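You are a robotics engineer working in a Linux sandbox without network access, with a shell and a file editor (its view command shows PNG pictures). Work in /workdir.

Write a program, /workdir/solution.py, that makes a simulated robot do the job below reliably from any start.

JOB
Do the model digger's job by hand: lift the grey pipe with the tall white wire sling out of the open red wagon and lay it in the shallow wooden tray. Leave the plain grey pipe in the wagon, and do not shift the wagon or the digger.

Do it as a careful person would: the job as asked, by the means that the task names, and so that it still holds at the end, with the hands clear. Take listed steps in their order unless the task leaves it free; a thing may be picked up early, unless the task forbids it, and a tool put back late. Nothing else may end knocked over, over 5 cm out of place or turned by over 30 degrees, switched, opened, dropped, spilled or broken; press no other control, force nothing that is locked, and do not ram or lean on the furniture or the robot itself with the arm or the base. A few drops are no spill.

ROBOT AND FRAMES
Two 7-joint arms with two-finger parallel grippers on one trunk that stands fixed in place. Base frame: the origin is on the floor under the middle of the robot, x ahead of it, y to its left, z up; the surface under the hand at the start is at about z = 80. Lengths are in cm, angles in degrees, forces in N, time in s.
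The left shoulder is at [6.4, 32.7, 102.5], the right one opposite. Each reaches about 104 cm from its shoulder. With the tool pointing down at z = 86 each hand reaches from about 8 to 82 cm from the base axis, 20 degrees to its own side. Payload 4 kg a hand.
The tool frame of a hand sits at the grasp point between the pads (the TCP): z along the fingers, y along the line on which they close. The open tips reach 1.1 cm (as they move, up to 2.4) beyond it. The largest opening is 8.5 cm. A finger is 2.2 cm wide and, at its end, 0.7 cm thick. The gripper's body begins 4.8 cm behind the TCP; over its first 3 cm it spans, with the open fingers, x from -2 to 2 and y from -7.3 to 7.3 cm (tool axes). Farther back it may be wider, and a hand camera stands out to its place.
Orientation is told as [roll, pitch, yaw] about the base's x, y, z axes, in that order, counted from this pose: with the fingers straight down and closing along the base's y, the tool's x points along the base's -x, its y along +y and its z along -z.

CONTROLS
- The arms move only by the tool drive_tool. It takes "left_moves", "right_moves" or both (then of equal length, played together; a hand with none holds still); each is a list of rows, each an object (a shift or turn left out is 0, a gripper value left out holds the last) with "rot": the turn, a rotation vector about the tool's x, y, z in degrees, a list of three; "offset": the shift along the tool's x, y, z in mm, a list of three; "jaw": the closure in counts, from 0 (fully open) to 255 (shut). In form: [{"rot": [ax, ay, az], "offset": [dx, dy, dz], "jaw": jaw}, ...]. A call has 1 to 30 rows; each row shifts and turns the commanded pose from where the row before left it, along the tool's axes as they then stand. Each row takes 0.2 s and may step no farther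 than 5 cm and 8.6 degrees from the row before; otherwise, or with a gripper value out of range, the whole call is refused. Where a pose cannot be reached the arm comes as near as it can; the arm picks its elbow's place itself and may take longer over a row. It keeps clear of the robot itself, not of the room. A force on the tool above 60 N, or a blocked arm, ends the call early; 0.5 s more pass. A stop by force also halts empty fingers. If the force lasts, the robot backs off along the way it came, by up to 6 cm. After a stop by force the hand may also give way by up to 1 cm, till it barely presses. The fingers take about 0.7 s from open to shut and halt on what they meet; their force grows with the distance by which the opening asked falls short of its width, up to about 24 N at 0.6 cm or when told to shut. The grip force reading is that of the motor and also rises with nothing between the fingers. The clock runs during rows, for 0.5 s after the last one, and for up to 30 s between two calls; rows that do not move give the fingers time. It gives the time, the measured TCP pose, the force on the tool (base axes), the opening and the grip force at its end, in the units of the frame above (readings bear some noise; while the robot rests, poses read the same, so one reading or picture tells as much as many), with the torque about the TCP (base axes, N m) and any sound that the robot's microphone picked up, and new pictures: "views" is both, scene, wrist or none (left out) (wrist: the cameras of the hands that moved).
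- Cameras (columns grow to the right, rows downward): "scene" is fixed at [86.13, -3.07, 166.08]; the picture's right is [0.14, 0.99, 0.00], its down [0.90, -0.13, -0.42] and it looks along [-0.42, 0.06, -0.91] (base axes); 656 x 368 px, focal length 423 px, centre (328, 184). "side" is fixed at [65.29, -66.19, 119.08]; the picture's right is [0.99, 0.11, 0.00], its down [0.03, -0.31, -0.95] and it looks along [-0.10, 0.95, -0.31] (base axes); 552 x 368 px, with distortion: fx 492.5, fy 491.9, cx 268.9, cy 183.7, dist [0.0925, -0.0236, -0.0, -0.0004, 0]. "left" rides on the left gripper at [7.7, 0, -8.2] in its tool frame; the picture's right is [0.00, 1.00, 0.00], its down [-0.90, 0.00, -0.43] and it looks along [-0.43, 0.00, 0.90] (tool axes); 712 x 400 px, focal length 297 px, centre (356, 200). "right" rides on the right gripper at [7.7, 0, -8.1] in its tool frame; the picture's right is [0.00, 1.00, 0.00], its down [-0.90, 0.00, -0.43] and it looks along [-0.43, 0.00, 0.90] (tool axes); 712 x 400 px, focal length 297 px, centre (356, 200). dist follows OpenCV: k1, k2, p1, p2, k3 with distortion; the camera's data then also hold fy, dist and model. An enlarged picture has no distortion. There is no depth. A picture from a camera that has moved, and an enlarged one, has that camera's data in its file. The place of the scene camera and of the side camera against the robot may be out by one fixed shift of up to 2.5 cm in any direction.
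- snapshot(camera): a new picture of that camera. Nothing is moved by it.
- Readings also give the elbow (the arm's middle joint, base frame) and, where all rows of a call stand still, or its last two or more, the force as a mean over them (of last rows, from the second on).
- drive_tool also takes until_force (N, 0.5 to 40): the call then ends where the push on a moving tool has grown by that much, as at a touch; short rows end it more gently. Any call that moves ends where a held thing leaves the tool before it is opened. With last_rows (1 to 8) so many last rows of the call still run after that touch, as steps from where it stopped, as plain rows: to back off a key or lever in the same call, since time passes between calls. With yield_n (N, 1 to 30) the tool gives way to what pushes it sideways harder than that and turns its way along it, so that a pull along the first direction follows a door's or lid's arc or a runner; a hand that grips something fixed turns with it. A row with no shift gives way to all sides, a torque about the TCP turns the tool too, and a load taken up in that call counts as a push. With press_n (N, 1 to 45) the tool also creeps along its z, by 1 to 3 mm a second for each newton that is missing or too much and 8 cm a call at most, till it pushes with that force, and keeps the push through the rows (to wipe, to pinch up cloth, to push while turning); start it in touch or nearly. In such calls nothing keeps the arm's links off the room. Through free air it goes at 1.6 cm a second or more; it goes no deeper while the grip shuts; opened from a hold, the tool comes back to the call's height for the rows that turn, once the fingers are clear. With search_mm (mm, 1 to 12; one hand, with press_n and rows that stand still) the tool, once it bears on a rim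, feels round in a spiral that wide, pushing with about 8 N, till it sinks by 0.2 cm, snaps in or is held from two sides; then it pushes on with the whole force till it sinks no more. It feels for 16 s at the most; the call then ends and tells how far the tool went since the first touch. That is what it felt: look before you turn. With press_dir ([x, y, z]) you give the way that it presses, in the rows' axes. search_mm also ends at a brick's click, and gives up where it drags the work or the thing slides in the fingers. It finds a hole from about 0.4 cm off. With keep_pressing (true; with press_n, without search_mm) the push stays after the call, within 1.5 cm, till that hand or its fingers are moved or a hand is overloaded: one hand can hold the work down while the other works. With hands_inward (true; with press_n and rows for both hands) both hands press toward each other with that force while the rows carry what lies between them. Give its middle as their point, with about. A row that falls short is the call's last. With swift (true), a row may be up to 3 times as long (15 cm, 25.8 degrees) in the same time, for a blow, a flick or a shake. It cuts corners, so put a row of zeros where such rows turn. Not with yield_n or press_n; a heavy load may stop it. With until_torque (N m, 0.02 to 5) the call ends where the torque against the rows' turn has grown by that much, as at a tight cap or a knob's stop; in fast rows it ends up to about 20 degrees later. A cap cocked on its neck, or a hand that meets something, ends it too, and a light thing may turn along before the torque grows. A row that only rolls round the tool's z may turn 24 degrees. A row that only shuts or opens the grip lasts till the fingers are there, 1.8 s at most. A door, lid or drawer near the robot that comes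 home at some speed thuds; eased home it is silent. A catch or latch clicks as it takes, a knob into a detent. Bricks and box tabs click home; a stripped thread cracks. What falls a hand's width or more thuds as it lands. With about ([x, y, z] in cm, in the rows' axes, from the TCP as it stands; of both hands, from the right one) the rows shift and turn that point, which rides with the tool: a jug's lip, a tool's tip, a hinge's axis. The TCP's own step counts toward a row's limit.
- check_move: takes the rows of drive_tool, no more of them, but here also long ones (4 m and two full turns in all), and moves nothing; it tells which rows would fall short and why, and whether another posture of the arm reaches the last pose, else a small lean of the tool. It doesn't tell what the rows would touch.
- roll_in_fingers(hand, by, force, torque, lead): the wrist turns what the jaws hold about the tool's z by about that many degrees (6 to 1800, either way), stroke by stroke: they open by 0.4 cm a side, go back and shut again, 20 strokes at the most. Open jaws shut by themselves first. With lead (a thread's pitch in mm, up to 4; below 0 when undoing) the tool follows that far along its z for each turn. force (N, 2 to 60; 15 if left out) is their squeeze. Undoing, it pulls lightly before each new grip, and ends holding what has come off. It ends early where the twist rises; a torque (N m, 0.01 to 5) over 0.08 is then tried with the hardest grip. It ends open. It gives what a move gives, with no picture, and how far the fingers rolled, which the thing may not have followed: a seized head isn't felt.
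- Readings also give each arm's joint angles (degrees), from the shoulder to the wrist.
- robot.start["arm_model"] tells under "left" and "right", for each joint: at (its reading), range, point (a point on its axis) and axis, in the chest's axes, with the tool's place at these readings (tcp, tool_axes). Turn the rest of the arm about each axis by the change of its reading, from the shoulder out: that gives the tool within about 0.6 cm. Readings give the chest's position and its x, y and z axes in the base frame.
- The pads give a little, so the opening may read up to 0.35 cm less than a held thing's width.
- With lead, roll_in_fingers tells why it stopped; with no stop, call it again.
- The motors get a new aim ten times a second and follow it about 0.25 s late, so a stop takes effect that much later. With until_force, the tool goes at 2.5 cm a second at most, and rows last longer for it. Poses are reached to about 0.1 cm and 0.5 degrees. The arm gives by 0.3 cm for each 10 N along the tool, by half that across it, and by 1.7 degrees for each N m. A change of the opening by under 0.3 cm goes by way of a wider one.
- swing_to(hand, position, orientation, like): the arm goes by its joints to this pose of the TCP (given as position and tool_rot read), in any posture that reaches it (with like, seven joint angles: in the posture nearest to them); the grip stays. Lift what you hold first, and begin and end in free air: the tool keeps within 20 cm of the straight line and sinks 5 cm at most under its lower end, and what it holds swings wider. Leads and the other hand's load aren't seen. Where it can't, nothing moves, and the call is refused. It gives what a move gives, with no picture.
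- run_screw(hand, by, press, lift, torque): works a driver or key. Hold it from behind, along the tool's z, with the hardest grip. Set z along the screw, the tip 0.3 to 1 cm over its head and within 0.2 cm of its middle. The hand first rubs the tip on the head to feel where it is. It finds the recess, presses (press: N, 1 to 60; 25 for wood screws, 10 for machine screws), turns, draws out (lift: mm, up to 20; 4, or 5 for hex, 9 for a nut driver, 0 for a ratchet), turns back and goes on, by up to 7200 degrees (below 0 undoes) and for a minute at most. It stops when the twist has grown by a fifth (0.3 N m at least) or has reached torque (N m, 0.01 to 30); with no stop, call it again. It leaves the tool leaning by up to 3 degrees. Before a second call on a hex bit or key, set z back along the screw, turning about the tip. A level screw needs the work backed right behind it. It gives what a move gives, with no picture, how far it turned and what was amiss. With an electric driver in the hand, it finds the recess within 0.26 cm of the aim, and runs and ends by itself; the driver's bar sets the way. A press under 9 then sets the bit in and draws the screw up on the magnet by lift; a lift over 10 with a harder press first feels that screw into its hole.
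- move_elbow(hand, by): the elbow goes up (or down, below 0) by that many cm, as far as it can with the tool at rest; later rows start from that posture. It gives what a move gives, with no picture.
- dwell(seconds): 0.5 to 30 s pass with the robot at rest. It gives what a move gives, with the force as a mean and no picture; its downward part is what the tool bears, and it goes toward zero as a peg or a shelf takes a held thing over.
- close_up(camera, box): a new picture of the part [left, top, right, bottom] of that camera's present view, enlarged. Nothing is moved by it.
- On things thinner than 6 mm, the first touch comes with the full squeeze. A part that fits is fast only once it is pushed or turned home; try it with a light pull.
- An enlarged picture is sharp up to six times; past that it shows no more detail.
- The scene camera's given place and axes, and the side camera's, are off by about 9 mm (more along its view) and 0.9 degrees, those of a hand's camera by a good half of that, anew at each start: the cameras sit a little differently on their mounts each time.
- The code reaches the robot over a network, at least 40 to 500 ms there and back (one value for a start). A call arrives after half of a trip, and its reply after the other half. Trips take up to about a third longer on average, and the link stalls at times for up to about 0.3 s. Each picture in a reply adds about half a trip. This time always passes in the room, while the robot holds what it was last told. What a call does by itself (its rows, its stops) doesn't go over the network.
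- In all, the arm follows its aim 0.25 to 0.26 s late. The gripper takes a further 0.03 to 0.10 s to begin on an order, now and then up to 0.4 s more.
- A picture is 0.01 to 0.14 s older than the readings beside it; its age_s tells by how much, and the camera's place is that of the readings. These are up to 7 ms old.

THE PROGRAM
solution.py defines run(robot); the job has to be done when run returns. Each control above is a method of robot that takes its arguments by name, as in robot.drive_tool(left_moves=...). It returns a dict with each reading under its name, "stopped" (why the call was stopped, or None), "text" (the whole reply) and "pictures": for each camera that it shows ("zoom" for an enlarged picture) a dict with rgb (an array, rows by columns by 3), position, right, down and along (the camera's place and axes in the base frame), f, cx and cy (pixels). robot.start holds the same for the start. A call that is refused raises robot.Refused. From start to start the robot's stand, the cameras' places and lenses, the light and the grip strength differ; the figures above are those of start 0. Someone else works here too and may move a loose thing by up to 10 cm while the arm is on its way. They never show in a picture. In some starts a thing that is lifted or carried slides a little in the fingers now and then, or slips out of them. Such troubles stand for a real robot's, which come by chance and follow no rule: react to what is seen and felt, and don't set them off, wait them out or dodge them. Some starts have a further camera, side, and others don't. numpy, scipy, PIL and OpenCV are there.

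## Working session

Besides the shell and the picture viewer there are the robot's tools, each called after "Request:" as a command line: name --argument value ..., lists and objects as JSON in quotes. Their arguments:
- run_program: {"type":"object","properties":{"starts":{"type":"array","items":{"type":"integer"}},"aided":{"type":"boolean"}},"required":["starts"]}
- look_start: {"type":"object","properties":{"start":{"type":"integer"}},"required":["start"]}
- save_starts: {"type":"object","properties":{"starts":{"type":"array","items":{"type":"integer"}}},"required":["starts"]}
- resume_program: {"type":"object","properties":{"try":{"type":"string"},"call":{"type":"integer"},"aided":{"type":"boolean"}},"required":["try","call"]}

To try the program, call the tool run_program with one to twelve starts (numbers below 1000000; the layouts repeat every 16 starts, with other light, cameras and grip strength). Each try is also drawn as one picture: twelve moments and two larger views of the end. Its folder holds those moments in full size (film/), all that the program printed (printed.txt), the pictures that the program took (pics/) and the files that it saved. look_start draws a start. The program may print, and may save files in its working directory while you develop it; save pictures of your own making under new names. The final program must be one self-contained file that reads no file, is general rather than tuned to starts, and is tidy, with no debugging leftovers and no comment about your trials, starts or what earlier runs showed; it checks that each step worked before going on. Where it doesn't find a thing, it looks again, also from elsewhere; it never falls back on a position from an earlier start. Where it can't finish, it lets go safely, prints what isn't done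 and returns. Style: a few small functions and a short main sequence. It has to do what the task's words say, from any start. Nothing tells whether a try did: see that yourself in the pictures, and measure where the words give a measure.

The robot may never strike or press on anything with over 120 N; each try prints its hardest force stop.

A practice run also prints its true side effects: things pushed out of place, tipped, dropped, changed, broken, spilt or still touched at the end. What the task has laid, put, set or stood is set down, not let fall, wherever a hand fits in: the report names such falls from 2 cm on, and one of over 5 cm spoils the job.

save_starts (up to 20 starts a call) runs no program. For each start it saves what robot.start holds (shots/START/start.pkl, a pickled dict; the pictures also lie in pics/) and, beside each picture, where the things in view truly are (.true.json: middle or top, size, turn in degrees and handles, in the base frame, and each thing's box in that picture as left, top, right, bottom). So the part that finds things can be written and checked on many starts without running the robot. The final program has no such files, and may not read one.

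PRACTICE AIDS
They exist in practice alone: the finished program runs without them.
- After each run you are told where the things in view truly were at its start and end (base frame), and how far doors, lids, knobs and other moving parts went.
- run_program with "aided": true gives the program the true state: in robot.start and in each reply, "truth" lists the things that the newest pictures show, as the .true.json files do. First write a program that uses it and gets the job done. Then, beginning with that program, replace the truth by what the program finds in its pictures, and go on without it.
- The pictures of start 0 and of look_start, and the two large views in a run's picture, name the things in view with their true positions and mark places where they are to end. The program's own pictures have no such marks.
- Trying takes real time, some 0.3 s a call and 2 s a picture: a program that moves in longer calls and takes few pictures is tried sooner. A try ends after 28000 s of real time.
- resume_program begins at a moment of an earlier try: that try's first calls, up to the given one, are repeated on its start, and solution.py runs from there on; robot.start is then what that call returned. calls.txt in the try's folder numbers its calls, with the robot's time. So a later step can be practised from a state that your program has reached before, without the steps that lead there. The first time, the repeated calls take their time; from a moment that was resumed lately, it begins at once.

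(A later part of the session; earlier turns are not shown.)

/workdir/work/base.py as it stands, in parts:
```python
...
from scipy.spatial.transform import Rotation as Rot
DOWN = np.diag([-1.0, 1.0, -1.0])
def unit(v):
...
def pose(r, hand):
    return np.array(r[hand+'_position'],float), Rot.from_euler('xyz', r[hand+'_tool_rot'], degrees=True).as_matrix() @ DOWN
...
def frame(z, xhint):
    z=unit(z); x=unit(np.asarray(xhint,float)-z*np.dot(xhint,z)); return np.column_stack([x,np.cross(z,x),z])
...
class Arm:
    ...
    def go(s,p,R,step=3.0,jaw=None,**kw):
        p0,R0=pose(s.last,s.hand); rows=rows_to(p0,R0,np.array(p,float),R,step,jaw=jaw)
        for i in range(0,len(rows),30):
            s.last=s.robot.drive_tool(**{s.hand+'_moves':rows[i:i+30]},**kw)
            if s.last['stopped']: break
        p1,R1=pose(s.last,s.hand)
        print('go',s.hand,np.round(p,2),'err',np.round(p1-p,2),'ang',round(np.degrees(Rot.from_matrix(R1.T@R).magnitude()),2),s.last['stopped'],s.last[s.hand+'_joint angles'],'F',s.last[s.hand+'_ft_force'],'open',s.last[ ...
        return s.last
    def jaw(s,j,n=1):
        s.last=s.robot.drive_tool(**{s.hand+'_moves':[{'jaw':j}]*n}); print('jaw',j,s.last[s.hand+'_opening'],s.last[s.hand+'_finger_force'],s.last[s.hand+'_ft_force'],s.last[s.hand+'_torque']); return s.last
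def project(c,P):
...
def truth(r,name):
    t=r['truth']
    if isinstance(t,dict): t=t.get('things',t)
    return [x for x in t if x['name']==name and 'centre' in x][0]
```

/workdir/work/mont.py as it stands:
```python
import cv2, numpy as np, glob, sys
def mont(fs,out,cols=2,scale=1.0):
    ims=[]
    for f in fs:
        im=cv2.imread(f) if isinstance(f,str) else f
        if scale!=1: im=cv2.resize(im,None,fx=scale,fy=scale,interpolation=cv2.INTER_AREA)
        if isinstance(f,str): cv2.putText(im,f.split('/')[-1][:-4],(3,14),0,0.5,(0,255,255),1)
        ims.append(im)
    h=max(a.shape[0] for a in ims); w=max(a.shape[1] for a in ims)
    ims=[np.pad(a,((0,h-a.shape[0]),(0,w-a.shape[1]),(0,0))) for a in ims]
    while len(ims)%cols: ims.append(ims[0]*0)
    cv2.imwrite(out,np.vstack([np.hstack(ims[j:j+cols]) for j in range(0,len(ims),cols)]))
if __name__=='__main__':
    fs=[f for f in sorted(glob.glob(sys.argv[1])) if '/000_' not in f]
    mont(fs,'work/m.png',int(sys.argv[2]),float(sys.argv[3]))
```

View /workdir/work/m.png

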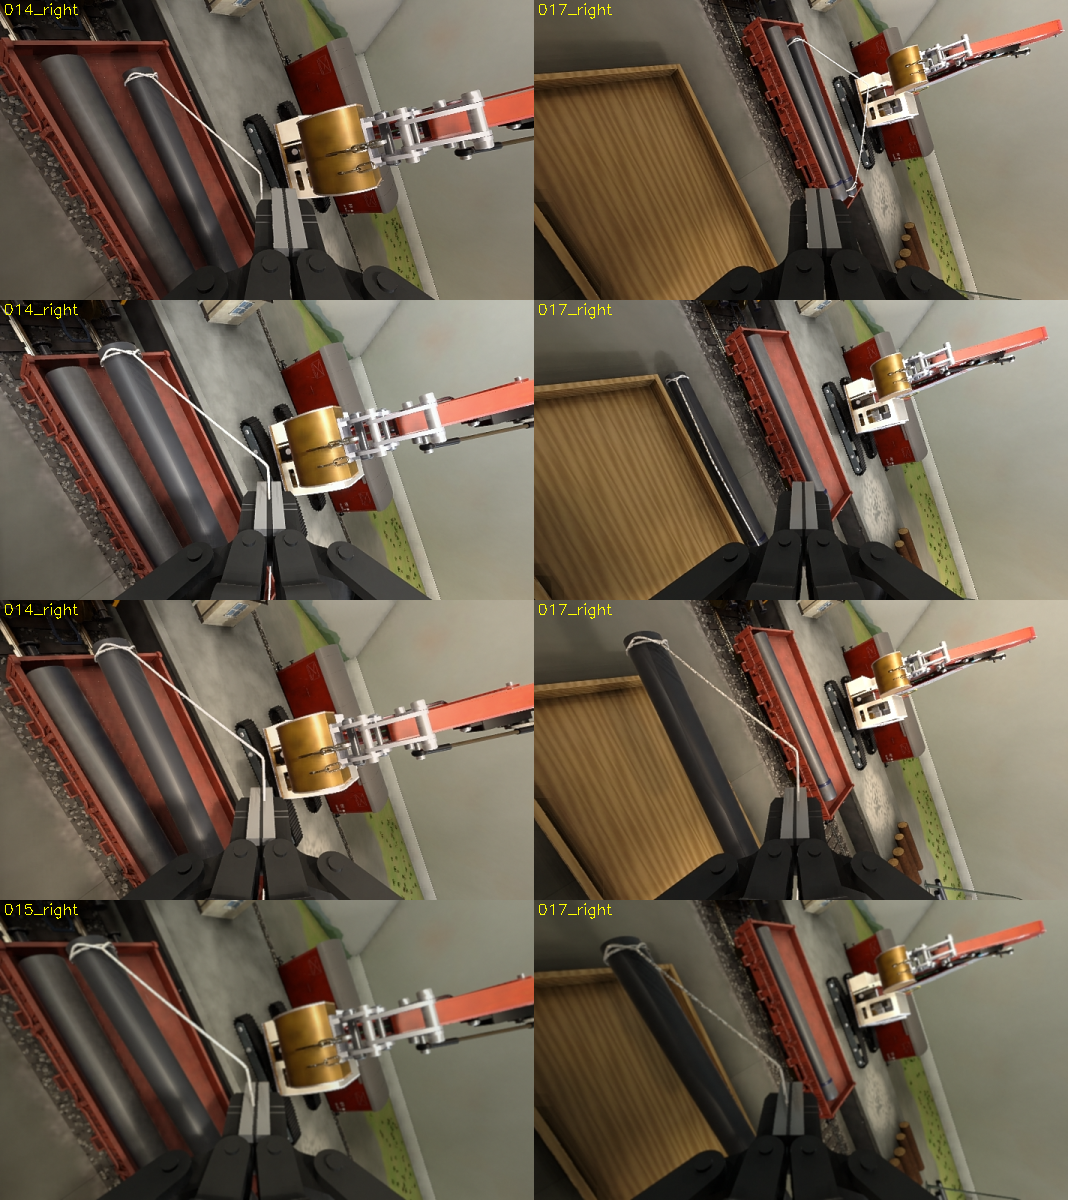

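```bash
cd /workdir
python3 - <<'EOF'
s=open('work/base.py').read()
s=s.replace("DOWN = np.diag","LOG=open('log.txt','a')\ndef log(*a): print(*a,file=LOG,flush=True)\nDOWN = np.diag",1)
s=s.replace("print('go',s.hand,np.round(p,2),'err',np.round(p1-p,2),'ang',round(np.degrees(Rot.from_matrix(R1.T@R).magnitude()),2),s.last['stopped'],s.last[s.hand+'_joint angles'],'F',s.last[s.hand+'_ft_force'],'open',s.last[s.hand+'_opening'])",
"log('go',s.last['t'],np.round(p,2),'err',np.round(p1-p,2),(s.last['stopped'] or '')[:60],'open',s.last[s.hand+'_opening'],s.last[s.hand+'_finger_force'])")
s=s.replace("print('jaw',","log('jaw',s.last['t'],")
s+='''
def show(robot,a,tag,cam='right'):
    r=robot.snapshot(camera=cam)
    out=[]; p,R=pose(a.last,a.hand)
    for n in ['pipe with the wire sling','grey pipe','red wagon','pipe tray']:
        try:
            t=truth(r,n); out.append((np.round(np.array(t['centre'])-p,1).tolist() if 'sling' in n else '',t['centre'],t['yaw'],t['tilt']))
        except IndexError: pass
    log('   ',tag,str(out).replace("'', ",'')); return r
'''
open('work/base.py','w').write(s)
EOF
cat > work/exp1.py <<'EOF'
JAW=251; TT=58
def run(robot):
    c=np.array(truth(robot.start,'pipe with the wire sling')['centre'])
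    T=np.array(truth(robot.start,'pipe tray')['centre'])
    a=Arm(robot,'right')
    sl=np.radians(26.8); d=np.array([0,np.cos(sl),np.sin(sl)]); n=np.array([0,np.sin(sl),-np.cos(sl)])
    t=np.radians(TT); z=np.cos(t)*n+np.sin(t)*np.array([1.,0,0])
    R=frame(z,d)
    apex=np.array([c[0],c[1]+1.8,93.15]); g=apex-2.6*d
    a.go(g-16*z+[0,0,3],R,jaw=200)
    a.go(g-6*z,R)
    g=g-0.5*z
    a.go(g,R,step=1.0); a.go(g,R,step=1.0)
    show(robot,a,'at')
    a.jaw(235); a.jaw(JAW)
    show(robot,a,'shut')
    a.go(g+[0.3,0,1.2],R,step=0.4)
    show(robot,a,'up1')
    a.go(g+[-0.5,0,3.2],R,step=0.5)
    show(robot,a,'lifted')
    sh=T-c; sh[2]=0
    a.go(g+sh*0.5+[0,0,3.2],R,step=1.5)
    show(robot,a,'half')
    a.go(g+sh+[0,0,3.2],R,step=1.5)
    show(robot,a,'over')
    a.go(g+sh+[0,0,-4.0],R,step=1.0)
    show(robot,a,'low')
    a.go(g+sh+[0,0,-5.3],R,step=0.2,until_force=2.0)
    show(robot,a,'down')
    a.jaw(200)
    p,_=pose(a.last,'right')
    a.go(p-6*z,R,step=1.0)
    show(robot,a,'end')
EOF
cat work/base.py work/exp1.py > solution.py
```

```text
(no output)
```

Request:
run_program --starts '[1,2,4,7]' --aided true

```text
start 1: the program ran to its end; ended at 27 s after 23 calls; force stops 0; side effects: none; picture: runs/005_start1/film.png
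truly, at the start (base frame, cm): pipe with the wire sling middle [83.9, 2.7, 89.2], turned -90.0 degrees; pipe tray top [66.0, 0.0, 80.3], turned -90.0 degrees; pipe tray middle [66.0, 0.0, 81.0], turned -90.0 degrees
truly, at the end (base frame, cm): pipe with the wire sling middle [66.0, 0.1, 84.4], turned -90.0 degrees; pipe tray top [66.0, 0.0, 80.3], turned -90.0 degrees; pipe tray middle [66.0, 0.0, 81.0], turned -90.0 degrees; grey pipe middle [81.5, 3.0, 86.3], turned -90.0 degrees; red wagon middle [84.4, 2.5, 84.0], turned -90.0 degrees; red wagon second wheelset middle [84.4, -3.8, 82.3], turned to -2.0 degrees (shut 0.0, open 360.0); red wagon first wheelset middle [84.4, -9.0, 82.3], turned to -2.0 degrees (shut 0.0, open 360.0); red wagon coupling loop middle [84.4, -12.1, 83.3], turned to -0.0 degrees (shut 0.0, open 50.0); lifting hook middle [85.8, 4.3, 98.3], turned to -0.0 degrees (shut 0.0, open 70.0); red wagon third wheelset middle [84.4, 8.6, 82.3], turned to -2.0 degrees (shut 0.0, open 360.0); brown digger bucket middle [88.1, 3.7, 96.9], turned -117.0 degrees; bucket link middle [87.0, 4.0, 101.2], turned to 0.0 degrees (shut 0.0, open 80.0); digger coupler middle [87.7, 3.9, 99.6], turned to -0.0 degrees (shut 0.0, open 22.0); red wagon fourth wheelset middle [84.4, 13.8, 82.3], turned to -2.0 degrees (shut 0.0, open 360.0); bucket rocker middle [88.2, 3.7, 101.9], turned to -0.0 degrees (shut 0.0, open 80.0); yellow wagon coupling loop middle [84.4, 18.1, 83.3], turned to -0.0 degrees (shut 0.0, open 50.0)
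truly, parts that move: bucket link turns from 0 (shut) to 80 (open) degrees: 0 at the start, 0 to 0 on the way, 0 at the end; digger coupler turns from 0 (shut) to 22 (open) degrees: -0 at the start, -0 to -0 on the way, -0 at the end; bucket rocker turns from 0 (shut) to 80 (open) degrees: -0 at the start, -0 to -0 on the way, -0 at the end; servo push rod turns from 0 (shut) to 80 (open) degrees: 0 at the start, 0 to 0 on the way, 0 at the end; servo horn turns from 0 (shut) to 80 (open) degrees: -0 at the start, -0 to -0 on the way, -0 at the end; digger stick turns from 0 (shut) to 28 (open) degrees: -0 at the start, -0 to -0 on the way, -0 at the end; red wagon second wheelset turns from 0 (shut) to 360 (open) degrees: 0 at the start, -2 to 0 on the way, -2 at the end; stick servo horn turns from 0 (shut) to 80 (open) degrees: -0 at the start, -0 to -0 on the way, -0 at the end

start 2: the program ran to its end; ended at 27 s after 23 calls; force stops 0; side effects: none; picture: runs/005_start2/film.png
truly, at the start (base frame, cm): pipe with the wire sling middle [78.9, 2.7, 89.2], turned -90.0 degrees; pipe tray top [61.0, 0.0, 80.3], turned -90.0 degrees; pipe tray middle [61.0, 0.0, 81.0], turned -90.0 degrees; bucket link middle [82.0, 4.0, 101.2], turned to 0.0 degrees (shut 0.0, open 80.0); grey pipe middle [76.5, 2.9, 86.3], turned -90.0 degrees; bucket rocker middle [83.2, 3.7, 101.9], turned to -0.0 degrees (shut 0.0, open 80.0); red wagon coupling loop middle [79.4, -12.2, 83.3], turned to -0.0 degrees (shut 0.0, open 50.0); digger coupler middle [82.7, 3.9, 99.6], turned to -0.0 degrees (shut 0.0, open 22.0); brown digger bucket middle [83.1, 3.7, 96.9], turned -117.0 degrees; red wagon first wheelset middle [79.4, -9.1, 82.3], turned to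 0.0 degrees (shut 0.0, open 360.0); servo push rod middle [85.1, 1.8, 104.3], turned to 0.0 degrees (shut 0.0, open 80.0); red wagon second wheelset middle [79.4, -3.8, 82.3], turned to 0.0 degrees (shut 0.0, open 360.0)
truly, at the end (base frame, cm): pipe with the wire sling middle [61.1, 0.0, 84.4], turned -91.0 degrees; pipe tray top [61.0, 0.0, 80.3], turned -90.0 degrees; pipe tray middle [61.0, 0.0, 81.0], turned -90.0 degrees; grey pipe middle [76.5, 3.0, 86.3], turned -90.0 degrees; red wagon middle [79.4, 2.6, 84.0], turned -90.0 degrees; red wagon second wheelset middle [79.4, -3.7, 82.3], turned to -3.6 degrees (shut 0.0, open 360.0); red wagon first wheelset middle [79.4, -9.0, 82.3], turned to -3.6 degrees (shut 0.0, open 360.0); red wagon coupling loop middle [79.4, -12.1, 83.3], turned to -0.0 degrees (shut 0.0, open 50.0); lifting hook middle [80.8, 4.3, 98.3], turned to -0.0 degrees (shut 0.0, open 70.0); red wagon third wheelset middle [79.4, 8.7, 82.3], turned to -3.6 degrees (shut 0.0, open 360.0); brown digger bucket middle [83.1, 3.7, 96.9], turned -117.0 degrees; bucket link middle [82.0, 4.0, 101.2], turned to 0.0 degrees (shut 0.0, open 80.0); digger coupler middle [82.7, 3.9, 99.6], turned to -0.0 degrees (shut 0.0, open 22.0); red wagon fourth wheelset middle [79.4, 13.9, 82.3], turned to -3.6 degrees (shut 0.0, open 360.0); bucket rocker middle [83.2, 3.7, 101.9], turned to -0.0 degrees (shut 0.0, open 80.0); yellow wagon coupling loop middle [79.4, 18.1, 83.3], turned to -0.0 degrees (shut 0.0, open 50.0)
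truly, parts that move: bucket link turns from 0 (shut) to 80 (open) degrees: 0 at the start, 0 to 0 on the way, 0 at the end; bucket rocker turns from 0 (shut) to 80 (open) degrees: -0 at the start, -0 to -0 on the way, -0 at the end; red wagon coupling loop turns from 0 (shut) to 50 (open) degrees: -0 at the start, -0 to -0 on the way, -0 at the end; digger coupler turns from 0 (shut) to 22 (open) degrees: -0 at the start, -0 to -0 on the way, -0 at the end; red wagon first wheelset turns from 0 (shut) to 360 (open) degrees: 0 at the start, -4.8 to 0 on the way, -3.6 at the end; servo push rod turns from 0 (shut) to 80 (open) degrees: 0 at the start, 0 to 0 on the way, 0 at the end; red wagon second wheelset turns from 0 (shut) to 360 (open) degrees: 0 at the start, -3.6 to 0 on the way, -3.6 at the end; servo horn turns from 0 (shut) to 80 (open) degrees: -0 at the start, -0 to -0 on the way, -0 at the end

start 4: the program ran to its end; ended at 26 s after 23 calls; force stops 0; side effects: none; picture: runs/005_start4/film.png
truly, at the start (base frame, cm): pipe with the wire sling middle [83.9, 2.7, 89.2], turned -90.0 degrees; pipe tray top [66.0, 0.0, 80.3], turned -90.0 degrees; pipe tray middle [66.0, 0.0, 81.0], turned -90.0 degrees
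truly, at the end (base frame, cm): pipe with the wire sling middle [66.0, 0.0, 84.4], turned -90.0 degrees; pipe tray top [66.0, 0.0, 80.3], turned -90.0 degrees; pipe tray middle [66.0, 0.0, 81.0], turned -90.0 degrees; grey pipe middle [81.5, 3.0, 86.3], turned -90.0 degrees; red wagon middle [84.4, 2.6, 84.0], turned -90.0 degrees; red wagon second wheelset middle [84.4, -3.8, 82.3], turned to -2.1 degrees (shut 0.0, open 360.0); red wagon first wheelset middle [84.4, -9.0, 82.3], turned to -2.1 degrees (shut 0.0, open 360.0); red wagon coupling loop middle [84.4, -12.1, 83.3], turned to -0.0 degrees (shut 0.0, open 50.0); lifting hook middle [85.8, 4.3, 98.3], turned to -0.0 degrees (shut 0.0, open 70.0); red wagon third wheelset middle [84.4, 8.6, 82.3], turned to -2.1 degrees (shut 0.0, open 360.0); brown digger bucket middle [88.1, 3.8, 96.9], turned -117.0 degrees; bucket link middle [87.0, 4.1, 101.2], turned to 0.0 degrees (shut 0.0, open 80.0); digger coupler middle [87.7, 3.9, 99.6], turned to -0.0 degrees (shut 0.0, open 22.0); red wagon fourth wheelset middle [84.4, 13.8, 82.3], turned to -2.1 degrees (shut 0.0, open 360.0); bucket rocker middle [88.2, 3.8, 101.9], turned to -0.0 degrees (shut 0.0, open 80.0); yellow wagon coupling loop middle [84.4, 18.2, 83.3], turned to -0.0 degrees (shut 0.0, open 50.0)
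truly, parts that move: lifting hook turns from 0 (shut) to 70 (open) degrees: -0 at the start, -0 to -0 on the way, -0 at the end; bucket link turns from 0 (shut) to 80 (open) degrees: 0 at the start, 0 to 0 on the way, 0 at the end; digger coupler turns from 0 (shut) to 22 (open) degrees: -0 at the start, -0 to -0 on the way, -0 at the end; bucket rocker turns from 0 (shut) to 80 (open) degrees: -0 at the start, -0 to -0 on the way, -0 at the end; servo push rod turns from 0 (shut) to 80 (open) degrees: 0 at the start, 0 to 0 on the way, 0 at the end; servo horn turns from 0 (shut) to 80 (open) degrees: -0 at the start, -0 to -0 on the way, -0 at the end; digger stick turns from 0 (shut) to 28 (open) degrees: -0 at the start, -0 to -0 on the way, -0 at the end; red wagon second wheelset turns from 0 (shut) to 360 (open) degrees: 0 at the start, -2.1 to 0 on the way, -2.1 at the end

start 7: the program ran to its end; ended at 34 s after 23 calls; force stops 0; side effects: none; picture: runs/005_start7/film.png
truly, at the start (base frame, cm): pipe with the wire sling middle [83.9, 2.7, 89.2], turned -90.0 degrees; pipe tray top [66.0, 0.0, 80.3], turned -90.0 degrees; pipe tray middle [66.0, 0.0, 81.0], turned -90.0 degrees; tied bundle of pipes middle [82.7, 33.3, 87.2], turned -90.0 degrees; yellow wagon middle [84.4, 32.8, 84.0], turned -90.0 degrees; yellow wagon coupling loop middle [84.4, 18.1, 83.3], turned to -0.0 degrees (shut 0.0, open 50.0); yellow wagon second wheelset middle [84.4, 26.5, 82.3], turned to -0.0 degrees (shut 0.0, open 360.0); yellow wagon first wheelset middle [84.4, 21.2, 82.3], turned to -0.0 degrees (shut 0.0, open 360.0); lifting hook middle [85.8, 4.3, 98.3], turned to -0.0 degrees (shut 0.0, open 70.0); pipe with the small wire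 loop middle [86.3, 34.5, 87.1], turned -90.0 degrees; grey pipe middle [81.5, 2.9, 86.3], turned -90.0 degrees; red wagon fourth wheelset middle [84.4, 13.8, 82.3], turned to 0.0 degrees (shut 0.0, open 360.0); red wagon coupling loop middle [84.4, -12.2, 83.3], turned to -0.0 degrees (shut 0.0, open 50.0); bucket link middle [87.0, 4.0, 101.2], turned to 0.0 degrees (shut 0.0, open 80.0); brown digger bucket middle [88.1, 3.7, 96.9], turned -117.0 degrees; digger coupler middle [87.7, 3.9, 99.6], turned to -0.0 degrees (shut 0.0, open 22.0)
truly, at the end (base frame, cm): pipe with the wire sling middle [66.0, 0.0, 84.4], turned -91.0 degrees; pipe tray top [66.0, 0.0, 80.3], turned -90.0 degrees; pipe tray middle [66.0, 0.0, 81.0], turned -90.0 degrees; grey pipe middle [81.3, 3.0, 86.3], turned -90.0 degrees; red wagon middle [84.4, 2.5, 84.0], turned -90.0 degrees; red wagon second wheelset middle [84.4, -3.8, 82.3], turned to -2.0 degrees (shut 0.0, open 360.0); red wagon first wheelset middle [84.4, -9.0, 82.3], turned to -2.0 degrees (shut 0.0, open 360.0); red wagon coupling loop middle [84.4, -12.1, 83.3], turned to -0.0 degrees (shut 0.0, open 50.0); lifting hook middle [85.8, 4.3, 98.3], turned to -0.0 degrees (shut 0.0, open 70.0); red wagon third wheelset middle [84.4, 8.6, 82.3], turned to -2.0 degrees (shut 0.0, open 360.0); brown digger bucket middle [88.1, 3.7, 96.9], turned -117.0 degrees; bucket link middle [87.0, 4.0, 101.2], turned to 0.0 degrees (shut 0.0, open 80.0); digger coupler middle [87.7, 3.9, 99.6], turned to -0.0 degrees (shut 0.0, open 22.0); red wagon fourth wheelset middle [84.4, 13.8, 82.3], turned to -2.1 degrees (shut 0.0, open 360.0); bucket rocker middle [88.2, 3.7, 101.9], turned to -0.0 degrees (shut 0.0, open 80.0); yellow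 wagon coupling loop middle [84.4, 18.1, 83.3], turned to -0.0 degrees (shut 0.0, open 50.0)
truly, parts that move: yellow wagon coupling loop turns from 0 (shut) to 50 (open) degrees: -0 at the start, -0 to -0 on the way, -0 at the end; yellow wagon second wheelset turns from 0 (shut) to 360 (open) degrees: -0 at the start, -0 to -0 on the way, -0 at the end; yellow wagon first wheelset turns from 0 (shut) to 360 (open) degrees: -0 at the start, -0 to -0 on the way, -0 at the end; lifting hook turns from 0 (shut) to 70 (open) degrees: -0 at the start, -0 to -0 on the way, -0 at the end; red wagon fourth wheelset turns from 0 (shut) to 360 (open) degrees: 0 at the start, -2.3 to 0 on the way, -2.1 at the end; red wagon coupling loop turns from 0 (shut) to 50 (open) degrees: -0 at the start, -0 to -0 on the way, -0 at the end; bucket link turns from 0 (shut) to 80 (open) degrees: 0 at the start, 0 to 0 on the way, 0 at the end; digger coupler turns from 0 (shut) to 22 (open) degrees: -0 at the start, -0 to -0 on the way, -0 at the end
```

```bash
cd /workdir; for d in $(ls -d runs/005_*); do echo == $d; tail -n +5 $d/log.txt | cut -c1-150; done
```

```text
== runs/005_start1
    at [([0.4, 0.7, -3.1], [83.9, 2.7, 89.2], -90.0, 0), ([81.5, 2.9, 86.3], -90.0, 0), ([84.4, 2.5, 84.0], -90.0, 0)]
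jaw 10.0 235 0.59 0.1 [-0.4, 0.1, -0.6] [0.01, -0.01, 0.0]
jaw 11.1 251 0.07 19.6 [0.2, 0.3, 0.3] [-0.1, 0.01, -0.04]
    shut [([0.4, 0.7, -3.1], [83.9, 2.7, 89.2], -91.0, 1), ([81.5, 3.0, 86.3], -90.0, 0), ([84.4, 2.5, 84.0], -90.0, 0)]
go 12.6 [83.78  2.06 93.41] err [ 0.05  0.01 -0.01]  open 0.07 19.3
    up1 [([0.5, 0.7, -3.1], [84.3, 2.8, 90.3], -91.0, 1), ([81.5, 3.0, 86.3], -90.0, 0), ([84.4, 2.5, 84.0], -90.0, 0)]
go 14.6 [82.98  2.06 95.41] err [-0.01 -0.03  0.04]  open 0.07 18.9
    lifted [([0.4, 0.8, -3.0], [83.4, 2.8, 92.4], -90.0, 1), ([81.5, 3.0, 86.3], -90.0, 0), ([84.4, 2.5, 84.0], -90.0, 0)]
go 16.7 [74.53  0.71 95.41] err [ 0.03 -0.03  0.13]  open 0.07 18.9
    half [([0.4, 0.7, -3.1], [75.0, 1.4, 92.4], -91.0, 1), ([81.5, 3.0, 86.3], -90.0, 0), ([84.4, 2.5, 84.0], -90.0, 0), ([66.0, 0.0, 81.0], -90.0, 0)
go 19.1 [65.58 -0.64 95.41] err [-0.06 -0.14 -0.03]  open 0.07 19.0
    over [([0.5, 0.8, -3.1], [66.0, 0.0, 92.3], -91.0, 1), ([81.5, 3.0, 86.3], -90.0, 0), ([84.4, 2.5, 84.0], -90.0, 0), ([66.0, 0.0, 81.0], -90.0, 0)
go 21.6 [65.58 -0.64 88.21] err [-0.03  0.02 -0.14]  open 0.07 18.6
    low [([0.5, 0.7, -3.1], [66.0, 0.1, 85.0], -91.0, 1), ([81.5, 3.0, 86.3], -90.0, 0), ([84.4, 2.5, 84.0], -90.0, 0), ([66.0, 0.0, 81.0], -90.0, 0)]
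go 23.7 [65.58 -0.64 86.91] err [0.01 0.08 0.64] stopped in row 6 (right hand): the force on the tool changed open 0.07 19.4
    down [([0.4, 0.7, -3.1], [66.0, 0.1, 84.4], -90.0, 0), ([81.5, 3.0, 86.3], -90.0, 0), ([84.4, 2.5, 84.0], -90.0, 0), ([66.0, 0.0, 81.0], -90.0, 0)
jaw 25.1 200 1.81 0.1 [0.5, 0.7, 1.2] [-0.01, 0.02, -0.02]
go 26.9 [60.5  -2.01 90.38] err [-0.03 -0.03  0.01]  open 1.81 0.1
    end [([5.5, 2.1, -6.0], [66.0, 0.1, 84.4], -90.0, 0), ([81.5, 3.0, 86.3], -90.0, 0), ([84.4, 2.5, 84.0], -90.0, 0), ([66.0, 0.0, 81.0], -90.0, 0)]
== runs/005_start2
    at [([0.5, 0.6, -3.1], [78.9, 2.7, 89.2], -90.0, 0), ([76.5, 2.9, 86.3], -90.0, 0), ([79.4, 2.5, 84.0], -90.0, 0)]
jaw 9.8 235 0.58 0.1 [0.1, -0.4, 0.3] [-0.01, 0.0, 0.0]
jaw 10.9 251 0.09 26.9 [0.2, -0.7, 2.5] [-0.07, 0.0, 0.03]
    shut [([0.5, 0.7, -3.1], [78.9, 2.8, 89.2], -91.0, 2), ([76.5, 3.0, 86.3], -90.0, 0), ([79.4, 2.6, 84.0], -90.0, 0)]
go 12.5 [78.78  2.06 93.41] err [0.06 0.   0.01]  open 0.09 26.8
    up1 [([0.5, 0.7, -3.1], [79.3, 2.8, 90.3], -91.0, 1), ([76.5, 3.0, 86.3], -90.0, 0), ([79.4, 2.6, 84.0], -90.0, 0)]
go 14.5 [77.98  2.06 95.41] err [-0.01 -0.05  0.01]  open 0.09 26.5
    lifted [([0.5, 0.8, -3.1], [78.5, 2.8, 92.3], -91.0, 1), ([76.5, 3.0, 86.3], -90.0, 0), ([79.4, 2.6, 84.0], -90.0, 0)]
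go 16.7 [69.53  0.71 95.41] err [ 0.06  0.06 -0.02]  open 0.09 26.8
    half [([0.5, 0.7, -3.1], [70.1, 1.5, 92.3], -91.0, 2), ([76.5, 3.0, 86.3], -90.0, 0), ([79.4, 2.6, 84.0], -90.0, 0), ([61.0, 0.0, 81.0], -90.0, 0)
go 19.0 [60.58 -0.64 95.41] err [-0.05 -0.04 -0.11]  open 0.09 26.9
    over [([0.5, 0.8, -3.1], [61.0, 0.1, 92.2], -91.0, 2), ([76.5, 3.0, 86.3], -90.0, 0), ([79.4, 2.6, 84.0], -90.0, 0), ([61.0, 0.0, 81.0], -90.0, 0)
go 21.6 [60.58 -0.64 88.21] err [-0.01 -0.13  0.02]  open 0.09 27.4
    low [([0.4, 0.8, -3.1], [61.0, 0.0, 85.1], -91.0, 2), ([76.5, 3.0, 86.3], -90.0, 0), ([79.4, 2.6, 84.0], -90.0, 0), ([61.0, 0.0, 81.0], -90.0, 0)]
go 23.8 [60.58 -0.64 86.91] err [-0.05  0.03  0.67] stopped in row 6 (right hand): the force on the tool changed open 0.09 26.3
    down [([0.5, 0.7, -3.2], [61.0, 0.1, 84.4], -91.0, 1), ([76.5, 3.0, 86.3], -90.0, 0), ([79.4, 2.6, 84.0], -90.0, 0), ([61.0, 0.0, 81.0], -90.0, 0)
jaw 25.1 200 1.82 0.1 [-0.1, 0.6, 0.6] [0.0, -0.01, -0.02]
go 27.0 [55.44 -2.04 90.41] err [-0.05 -0.18  0.  ]  open 1.82 0.0
    end [([5.7, 2.2, -6.0], [61.1, 0.0, 84.4], -91.0, 0), ([76.5, 3.0, 86.3], -90.0, 0), ([79.4, 2.6, 84.0], -90.0, 0), ([61.0, 0.0, 81.0], -90.0, 0)]
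== runs/005_start4
    at [([0.3, 0.6, -3.1], [83.9, 2.7, 89.2], -90.0, 0), ([81.5, 2.9, 86.3], -90.0, 0), ([84.4, 2.5, 84.0], -90.0, 0)]
jaw 9.7 235 0.59 0.0 [-0.3, -0.1, 0.0] [0.03, -0.01, -0.01]
jaw 10.8 251 0.08 18.4 [0.4, 0.4, 0.2] [-0.06, 0.01, 0.0]
    shut [([0.4, 0.8, -3.1], [83.9, 2.8, 89.2], -91.0, 1), ([81.5, 3.0, 86.3], -90.0, 0), ([84.4, 2.6, 84.0], -90.0, 0)]
go 12.2 [83.78  2.06 93.41] err [0.1  0.03 0.04]  open 0.08 17.6
    up1 [([0.3, 0.7, -3.2], [84.2, 2.8, 90.3], -91.0, 1), ([81.5, 3.0, 86.3], -90.0, 0), ([84.4, 2.6, 84.0], -90.0, 0)]
go 14.1 [82.98  2.06 95.41] err [-0.06  0.05  0.01]  open 0.08 17.8
    lifted [([0.4, 0.7, -3.1], [83.3, 2.8, 92.3], -91.0, 0), ([81.5, 3.0, 86.3], -90.0, 0), ([84.4, 2.6, 84.0], -90.0, 0)]
go 16.2 [74.53  0.71 95.41] err [-0.06  0.   -0.03]  open 0.08 17.9
    half [([0.3, 0.7, -3.1], [74.8, 1.4, 92.3], -91.0, 1), ([81.5, 3.0, 86.3], -90.0, 0), ([84.4, 2.6, 84.0], -90.0, 0), ([66.0, 0.0, 81.0], -90.0, 0)
go 18.3 [65.58 -0.64 95.41] err [ 0.03 -0.12  0.05]  open 0.08 18.8
    over [([0.4, 0.8, -3.1], [66.0, 0.0, 92.4], -91.0, 1), ([81.5, 3.0, 86.3], -90.0, 0), ([84.4, 2.6, 84.0], -90.0, 0), ([66.0, 0.0, 81.0], -90.0, 0)
go 20.9 [65.58 -0.64 88.21] err [ 0.05 -0.03 -0.14]  open 0.08 18.0
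    low [([0.4, 0.8, -3.1], [66.0, 0.1, 85.0], -91.0, 0), ([81.5, 3.0, 86.3], -90.0, 0), ([84.4, 2.6, 84.0], -90.0, 0), ([66.0, 0.0, 81.0], -90.0, 0)]
go 23.0 [65.58 -0.64 86.91] err [0.04 0.04 0.61] stopped in row 6 (right hand): the force on the tool changed open 0.08 18.2
    down [([0.4, 0.7, -3.1], [66.0, 0.1, 84.4], -90.0, 0), ([81.5, 3.0, 86.3], -90.0, 0), ([84.4, 2.6, 84.0], -90.0, 0), ([66.0, 0.0, 81.0], -90.0, 0)
jaw 24.3 200 1.83 0.0 [0.8, 0.2, -0.1] [0.04, 0.01, -0.01]
go 26.1 [60.53 -2.04 90.34] err [-0.04  0.03  0.01]  open 1.83 0.1
    end [([5.5, 2.0, -5.9], [66.0, 0.0, 84.4], -90.0, 0), ([81.5, 3.0, 86.3], -90.0, 0), ([84.4, 2.6, 84.0], -90.0, 0), ([66.0, 0.0, 81.0], -90.0, 0)]
== runs/005_start7
    at [([0.4, 0.6, -3.0], [83.9, 2.7, 89.2], -90.0, 0), ([81.5, 2.9, 86.3], -90.0, 0), ([84.4, 2.5, 84.0], -90.0, 0)]
jaw 11.7 235 0.59 0.0 [0.3, 0.7, -0.2] [0.02, -0.02, -0.01]
jaw 13.0 251 0.07 30.3 [0.6, 0.8, 0.1] [-0.02, 0.01, 0.01]
    shut [([0.4, 0.6, -3.0], [83.9, 2.7, 89.2], -91.0, 1), ([81.5, 3.0, 86.3], -91.0, 1), ([84.4, 2.6, 84.0], -90.0, 0)]
go 15.1 [83.78  2.06 93.41] err [-0.05  0.03  0.05]  open 0.07 30.5
    up1 [([0.3, 0.7, -3.1], [84.0, 2.8, 90.4], -91.0, 1), ([81.3, 3.0, 86.3], -90.0, 26), ([84.4, 2.5, 84.0], -90.0, 0)]
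go 17.6 [82.98  2.06 95.41] err [ 0.02  0.01 -0.  ]  open 0.07 30.3
    lifted [([0.3, 0.7, -3.1], [83.3, 2.8, 92.3], -92.0, 2), ([81.3, 3.0, 86.3], -90.0, 26), ([84.4, 2.5, 84.0], -90.0, 0)]
go 20.3 [74.53  0.71 95.41] err [0.03 0.04 0.03]  open 0.07 30.6
    half [([0.3, 0.6, -3.1], [74.9, 1.4, 92.3], -92.0, 2), ([81.3, 3.0, 86.3], -90.0, 26), ([84.4, 2.5, 84.0], -90.0, 0), ([66.0, 0.0, 81.0], -90.0, 0
go 23.2 [65.58 -0.64 95.41] err [-0.14 -0.2  -0.06]  open 0.07 30.4
    over [([0.3, 0.8, -3.0], [65.7, 0.0, 92.3], -92.0, 2), ([81.3, 3.0, 86.3], -90.0, 26), ([84.4, 2.5, 84.0], -90.0, 0), ([66.0, 0.0, 81.0], -90.0, 0
go 26.3 [65.58 -0.64 88.21] err [ 0.08  0.11 -0.01]  open 0.07 30.1
    low [([0.2, 0.7, -3.0], [65.9, 0.2, 85.2], -93.0, 4), ([81.3, 3.0, 86.3], -90.0, 26), ([84.4, 2.5, 84.0], -90.0, 0), ([66.0, 0.0, 81.0], -90.0, 0)
go 29.3 [65.58 -0.64 86.91] err [-0.01  0.15  0.5 ] stopped in row 7 (right hand): the force on the tool changed open 0.07 30.1
    down [([0.2, 0.6, -3.0], [65.8, 0.1, 84.4], -91.0, 3), ([81.3, 3.0, 86.3], -90.0, 26), ([84.4, 2.5, 84.0], -90.0, 0), ([66.0, 0.0, 81.0], -90.0, 0
jaw 31.2 200 1.79 0.2 [-0.7, 0.7, 0.2] [0.0, -0.02, 0.01]
go 33.3 [60.49 -1.92 90.25] err [ 0.02 -0.08  0.06]  open 1.79 0.1
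    end [([5.5, 2.0, -5.9], [66.0, 0.0, 84.4], -91.0, 0), ([81.3, 3.0, 86.3], -90.0, 26), ([84.4, 2.5, 84.0], -90.0, 0), ([66.0, 0.0, 81.0], -90.0, 0)
```

```bash
cd /workdir
cat > work/exp2.py <<'EOF'
def run(robot):
    c=np.array(truth(robot.start,'pipe with the wire sling')['centre'])
    a=Arm(robot,'right')
    sl=np.radians(26.8); d=np.array([0,np.cos(sl),np.sin(sl)]); n=np.array([0,np.sin(sl),-np.cos(sl)])
    t=np.radians(58); z=np.cos(t)*n+np.sin(t)*np.array([1.,0,0])
    R=frame(z,d)
    apex=np.array([c[0],c[1]+1.8,93.15]); g=apex-2.6*d
    a.go(g-16*z+[0,0,3],R,jaw=200)
    a.go(g-6*z,R)
    g=g-0.5*z
    a.go(g,R,step=1.0); a.go(g,R,step=1.0)
    for j in [240,242,244,246,248,250]:
        a.jaw(228); a.jaw(j); a.jaw(j,3)
    a.jaw(200)
    a.go(g-6*z,R,step=1.0)
    r=show(robot,a,'out')
    c=np.array(truth(r,'pipe with the wire sling')['centre'])
    apex=np.array([c[0],c[1]+1.8,93.15])
    t=np.radians(72); sl=np.radians(-4); d=np.array([0,np.cos(sl),np.sin(sl)]); n=np.array([0,np.sin(sl),-np.cos(sl)])
    z=np.cos(t)*n+np.sin(t)*np.array([1.,0,0]); R=frame(z,d)
    g=apex+0.35*n-0.8*z
    a.go(g-6*z,R); a.go(g,R,step=1.0); a.go(g,R,step=1.0)
    show(robot,a,'at')
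    robot.close_up(camera='side',box=[380,130,552,260])
    for j in [225,228,231,234,237]:
        a.jaw(210); a.jaw(j); a.jaw(j,3)
        show(robot,a,j)
    a.jaw(200)
    a.go(g-6*z,R,step=1.0)
    robot.snapshot(camera='scene')
EOF
cat work/base.py work/exp2.py > solution.py
```

```text
(no output)
```

Request:
run_program --starts '[7]' --aided true

```text
start 7: the program ran to its end; ended at 75 s after 53 calls; force stops 0; side effects: none; picture: runs/006_start7/film.png
truly, at the start (base frame, cm): pipe with the wire sling middle [83.9, 2.7, 89.2], turned -90.0 degrees; pipe tray top [66.0, 0.0, 80.3], turned -90.0 degrees; pipe tray middle [66.0, 0.0, 81.0], turned -90.0 degrees; tied bundle of pipes middle [82.7, 33.3, 87.2], turned -90.0 degrees; yellow wagon middle [84.4, 32.8, 84.0], turned -90.0 degrees; yellow wagon coupling loop middle [84.4, 18.1, 83.3], turned to -0.0 degrees (shut 0.0, open 50.0); yellow wagon second wheelset middle [84.4, 26.5, 82.3], turned to -0.0 degrees (shut 0.0, open 360.0); yellow wagon first wheelset middle [84.4, 21.2, 82.3], turned to -0.0 degrees (shut 0.0, open 360.0); lifting hook middle [85.8, 4.3, 98.3], turned to -0.0 degrees (shut 0.0, open 70.0); pipe with the small wire loop middle [86.3, 34.5, 87.1], turned -90.0 degrees; grey pipe middle [81.5, 2.9, 86.3], turned -90.0 degrees; red wagon fourth wheelset middle [84.4, 13.8, 82.3], turned to 0.0 degrees (shut 0.0, open 360.0); red wagon coupling loop middle [84.4, -12.2, 83.3], turned to -0.0 degrees (shut 0.0, open 50.0); bucket link middle [87.0, 4.0, 101.2], turned to 0.0 degrees (shut 0.0, open 80.0); brown digger bucket middle [88.1, 3.7, 96.9], turned -117.0 degrees; digger coupler middle [87.7, 3.9, 99.6], turned to -0.0 degrees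 (shut 0.0, open 22.0)
truly, at the end (base frame, cm): pipe with the wire sling middle [84.9, 2.8, 89.2], turned -84.0 degrees; pipe tray top [66.0, 0.0, 80.3], turned -90.0 degrees; lifting hook middle [85.8, 4.3, 98.3], turned to -0.0 degrees (shut 0.0, open 70.0); brown digger bucket middle [88.1, 3.7, 96.9], turned -117.0 degrees; grey pipe middle [81.4, 3.0, 86.3], turned -90.0 degrees; digger coupler middle [87.7, 3.9, 99.6], turned to -0.0 degrees (shut 0.0, open 22.0); bucket link middle [87.0, 4.0, 101.2], turned to 0.0 degrees (shut 0.0, open 80.0); bucket rocker middle [88.2, 3.7, 101.9], turned to -0.0 degrees (shut 0.0, open 80.0); red wagon middle [84.4, 2.6, 84.0], turned -90.0 degrees; red wagon third wheelset middle [84.4, 8.7, 82.3], turned to -4.8 degrees (shut 0.0, open 360.0); servo push rod middle [90.1, 1.8, 104.3], turned to 0.0 degrees (shut 0.0, open 80.0); red wagon fourth wheelset middle [84.4, 13.9, 82.3], turned to -4.8 degrees (shut 0.0, open 360.0); digger stick middle [92.1, 2.7, 105.3], turned to -0.0 degrees (shut 0.0, open 28.0); servo horn middle [92.1, 1.4, 106.1], turned to -0.0 degrees (shut 0.0, open 80.0); yellow wagon coupling loop middle [84.4, 18.1, 83.3], turned to -0.0 degrees (shut 0.0, open 50.0); digger boom middle [96.7, 1.6, 99.1], turned to 20.0 degrees (shut 0.0, open 24.0)
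truly, parts that move: yellow wagon coupling loop turns from 0 (shut) to 50 (open) degrees: -0 at the start, -0 to -0 on the way, -0 at the end; yellow wagon second wheelset turns from 0 (shut) to 360 (open) degrees: -0 at the start, -0 to -0 on the way, -0 at the end; yellow wagon first wheelset turns from 0 (shut) to 360 (open) degrees: -0 at the start, -0 to -0 on the way, -0 at the end; lifting hook turns from 0 (shut) to 70 (open) degrees: -0 at the start, -0 to -0 on the way, -0 at the end; red wagon fourth wheelset turns from 0 (shut) to 360 (open) degrees: 0 at the start, -8.4 to 0 on the way, -4.8 at the end; red wagon coupling loop turns from 0 (shut) to 50 (open) degrees: -0 at the start, -0 to -0 on the way, -0 at the end; bucket link turns from 0 (shut) to 80 (open) degrees: 0 at the start, 0 to 0 on the way, 0 at the end; digger coupler turns from 0 (shut) to 22 (open) degrees: -0 at the start, -0 to -0 on the way, -0 at the end
```

```bash
cd /workdir; d=$(ls -d runs/006_*); grep -v -e ' 228 0.[78]' -e ' 210 1' $d/log.txt | tail -n +5 | cut -c1-130; python3 - <<'EOF'
import sys,glob; sys.path.insert(0,'work')
from mont import mont
g=[f for f in sorted(glob.glob('runs/006_start7/pics/*.png')) if '/000_' not in f]
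mont([g[1],g[2],g[4],g[7]],'work/m.png',2,0.8)
EOF
```

```text
jaw 11.1 228 1.01 0.0 [-0.9, 0.0, -0.1] [0.01, 0.03, -0.01]
jaw 12.6 240 0.58 0.1 [-0.3, -0.6, -0.3] [0.01, -0.01, -0.03]
jaw 14.1 240 0.58 0.0 [0.2, 0.8, -0.3] [0.03, -0.03, -0.02]
jaw 15.7 228 0.93 0.1 [-0.6, 0.0, -0.1] [0.0, 0.01, 0.01]
jaw 17.2 242 0.48 0.1 [0.0, -0.6, -0.2] [-0.01, 0.03, 0.02]
jaw 18.7 242 0.48 0.1 [0.2, -0.2, 0.0] [-0.03, -0.02, -0.02]
jaw 21.8 244 0.26 0.0 [0.5, 0.3, -0.1] [-0.03, 0.04, -0.03]
jaw 23.3 244 0.26 0.2 [0.7, -0.6, 0.2] [0.04, -0.01, 0.0]
jaw 24.6 228 0.95 0.1 [0.0, 0.6, -0.3] [0.0, -0.01, -0.01]
jaw 25.9 246 0.31 0.1 [-0.6, 0.0, 0.4] [0.0, -0.01, 0.01]
jaw 27.4 246 0.31 0.0 [-0.4, -0.4, 0.2] [-0.01, 0.05, -0.01]
jaw 30.0 248 0.16 0.4 [-0.5, 0.4, -0.8] [-0.03, -0.02, 0.01]
jaw 31.5 248 0.16 0.0 [0.6, 0.2, -0.9] [-0.03, 0.04, -0.01]
jaw 32.8 228 0.98 0.1 [-0.1, 0.3, -0.4] [-0.06, -0.02, -0.02]
jaw 34.5 250 0.03 28.9 [-0.6, 0.1, 0.9] [0.04, 0.04, 0.0]
jaw 36.0 250 0.03 29.3 [-0.8, -0.6, -1.4] [0.02, 0.01, 0.02]
jaw 37.3 200 1.8 0.0 [-0.2, 0.5, 0.0] [-0.03, -0.01, 0.02]
go 39.6 [78.39  0.63 95.05] err [-0.13  0.02  0.09]  open 1.8 0.1
    out [([6.6, 2.2, -5.9], [84.9, 2.8, 89.2], -85.0, 0), ([81.4, 3.0, 86.3], -90.0, 0), ([84.4, 2.6, 84.0], -90.0, 0)]
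go 42.1 [78.43  4.72 94.9 ] err [0.05 0.02 0.  ]  open 1.8 0.1
go 44.2 [84.14  4.59 93.05] err [ 0.03 -0.02 -0.09]  open 1.8 0.2
go 45.3 [84.14  4.59 93.05] err [-0.01 -0.03  0.13]  open 1.8 0.0
    at [([0.8, -1.8, -4.0], [84.9, 2.8, 89.2], -85.0, 0), ([81.4, 3.0, 86.3], -90.0, 0), ([84.4, 2.6, 84.0], -90.0, 0)]
jaw 49.4 225 1.0 0.0 [0.0, -0.4, 0.1] [0.0, -0.01, -0.02]
jaw 50.9 225 1.0 0.0 [0.6, -0.5, -0.1] [0.01, -0.01, 0.01]
    225 [([0.8, -1.8, -3.9], [84.9, 2.8, 89.2], -85.0, 0), ([81.4, 3.0, 86.3], -90.0, 0), ([84.4, 2.6, 84.0], -90.0, 0)]
jaw 54.1 228 1.01 0.1 [0.3, -0.2, -0.2] [0.0, 0.02, 0.02]
jaw 55.6 228 1.01 0.1 [-0.4, -1.0, -0.1] [0.01, -0.02, -0.01]
    228 [([0.8, -1.8, -3.9], [84.9, 2.8, 89.2], -85.0, 0), ([81.4, 3.0, 86.3], -90.0, 0), ([84.4, 2.6, 84.0], -90.0, 0)]
jaw 58.8 231 0.83 0.0 [0.8, 0.8, -0.5] [0.01, -0.02, -0.03]
jaw 60.3 231 0.83 0.0 [0.9, 0.6, -0.3] [0.0, -0.02, -0.01]
    231 [([0.8, -1.8, -3.9], [84.9, 2.8, 89.2], -85.0, 0), ([81.4, 3.0, 86.3], -90.0, 0), ([84.4, 2.6, 84.0], -90.0, 0)]
jaw 63.5 234 0.81 0.0 [0.1, 0.1, 0.0] [-0.02, -0.01, -0.03]
jaw 65.0 234 0.81 0.0 [0.1, -1.0, -0.1] [0.0, 0.02, 0.01]
    234 [([0.8, -1.8, -3.9], [84.9, 2.8, 89.2], -85.0, 0), ([81.4, 3.0, 86.3], -90.0, 0), ([84.4, 2.6, 84.0], -90.0, 0)]
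jaw 68.2 237 0.62 2.0 [0.0, -0.1, -0.9] [0.03, 0.05, -0.01]
jaw 69.7 237 0.62 1.7 [-0.1, 0.6, 0.3] [0.0, -0.04, 0.01]
    237 [([0.8, -1.9, -3.9], [84.9, 2.7, 89.2], -84.0, 0), ([81.4, 3.0, 86.3], -90.0, 0), ([84.4, 2.6, 84.0], -90.0, 0)]
jaw 71.6 200 1.85 0.0 [-0.2, -0.3, -0.2] [0.03, 0.0, 0.0]
go 73.7 [78.43  4.72 94.9 ] err [ 0.03  0.08 -0.04]  open 1.85 0.0
```

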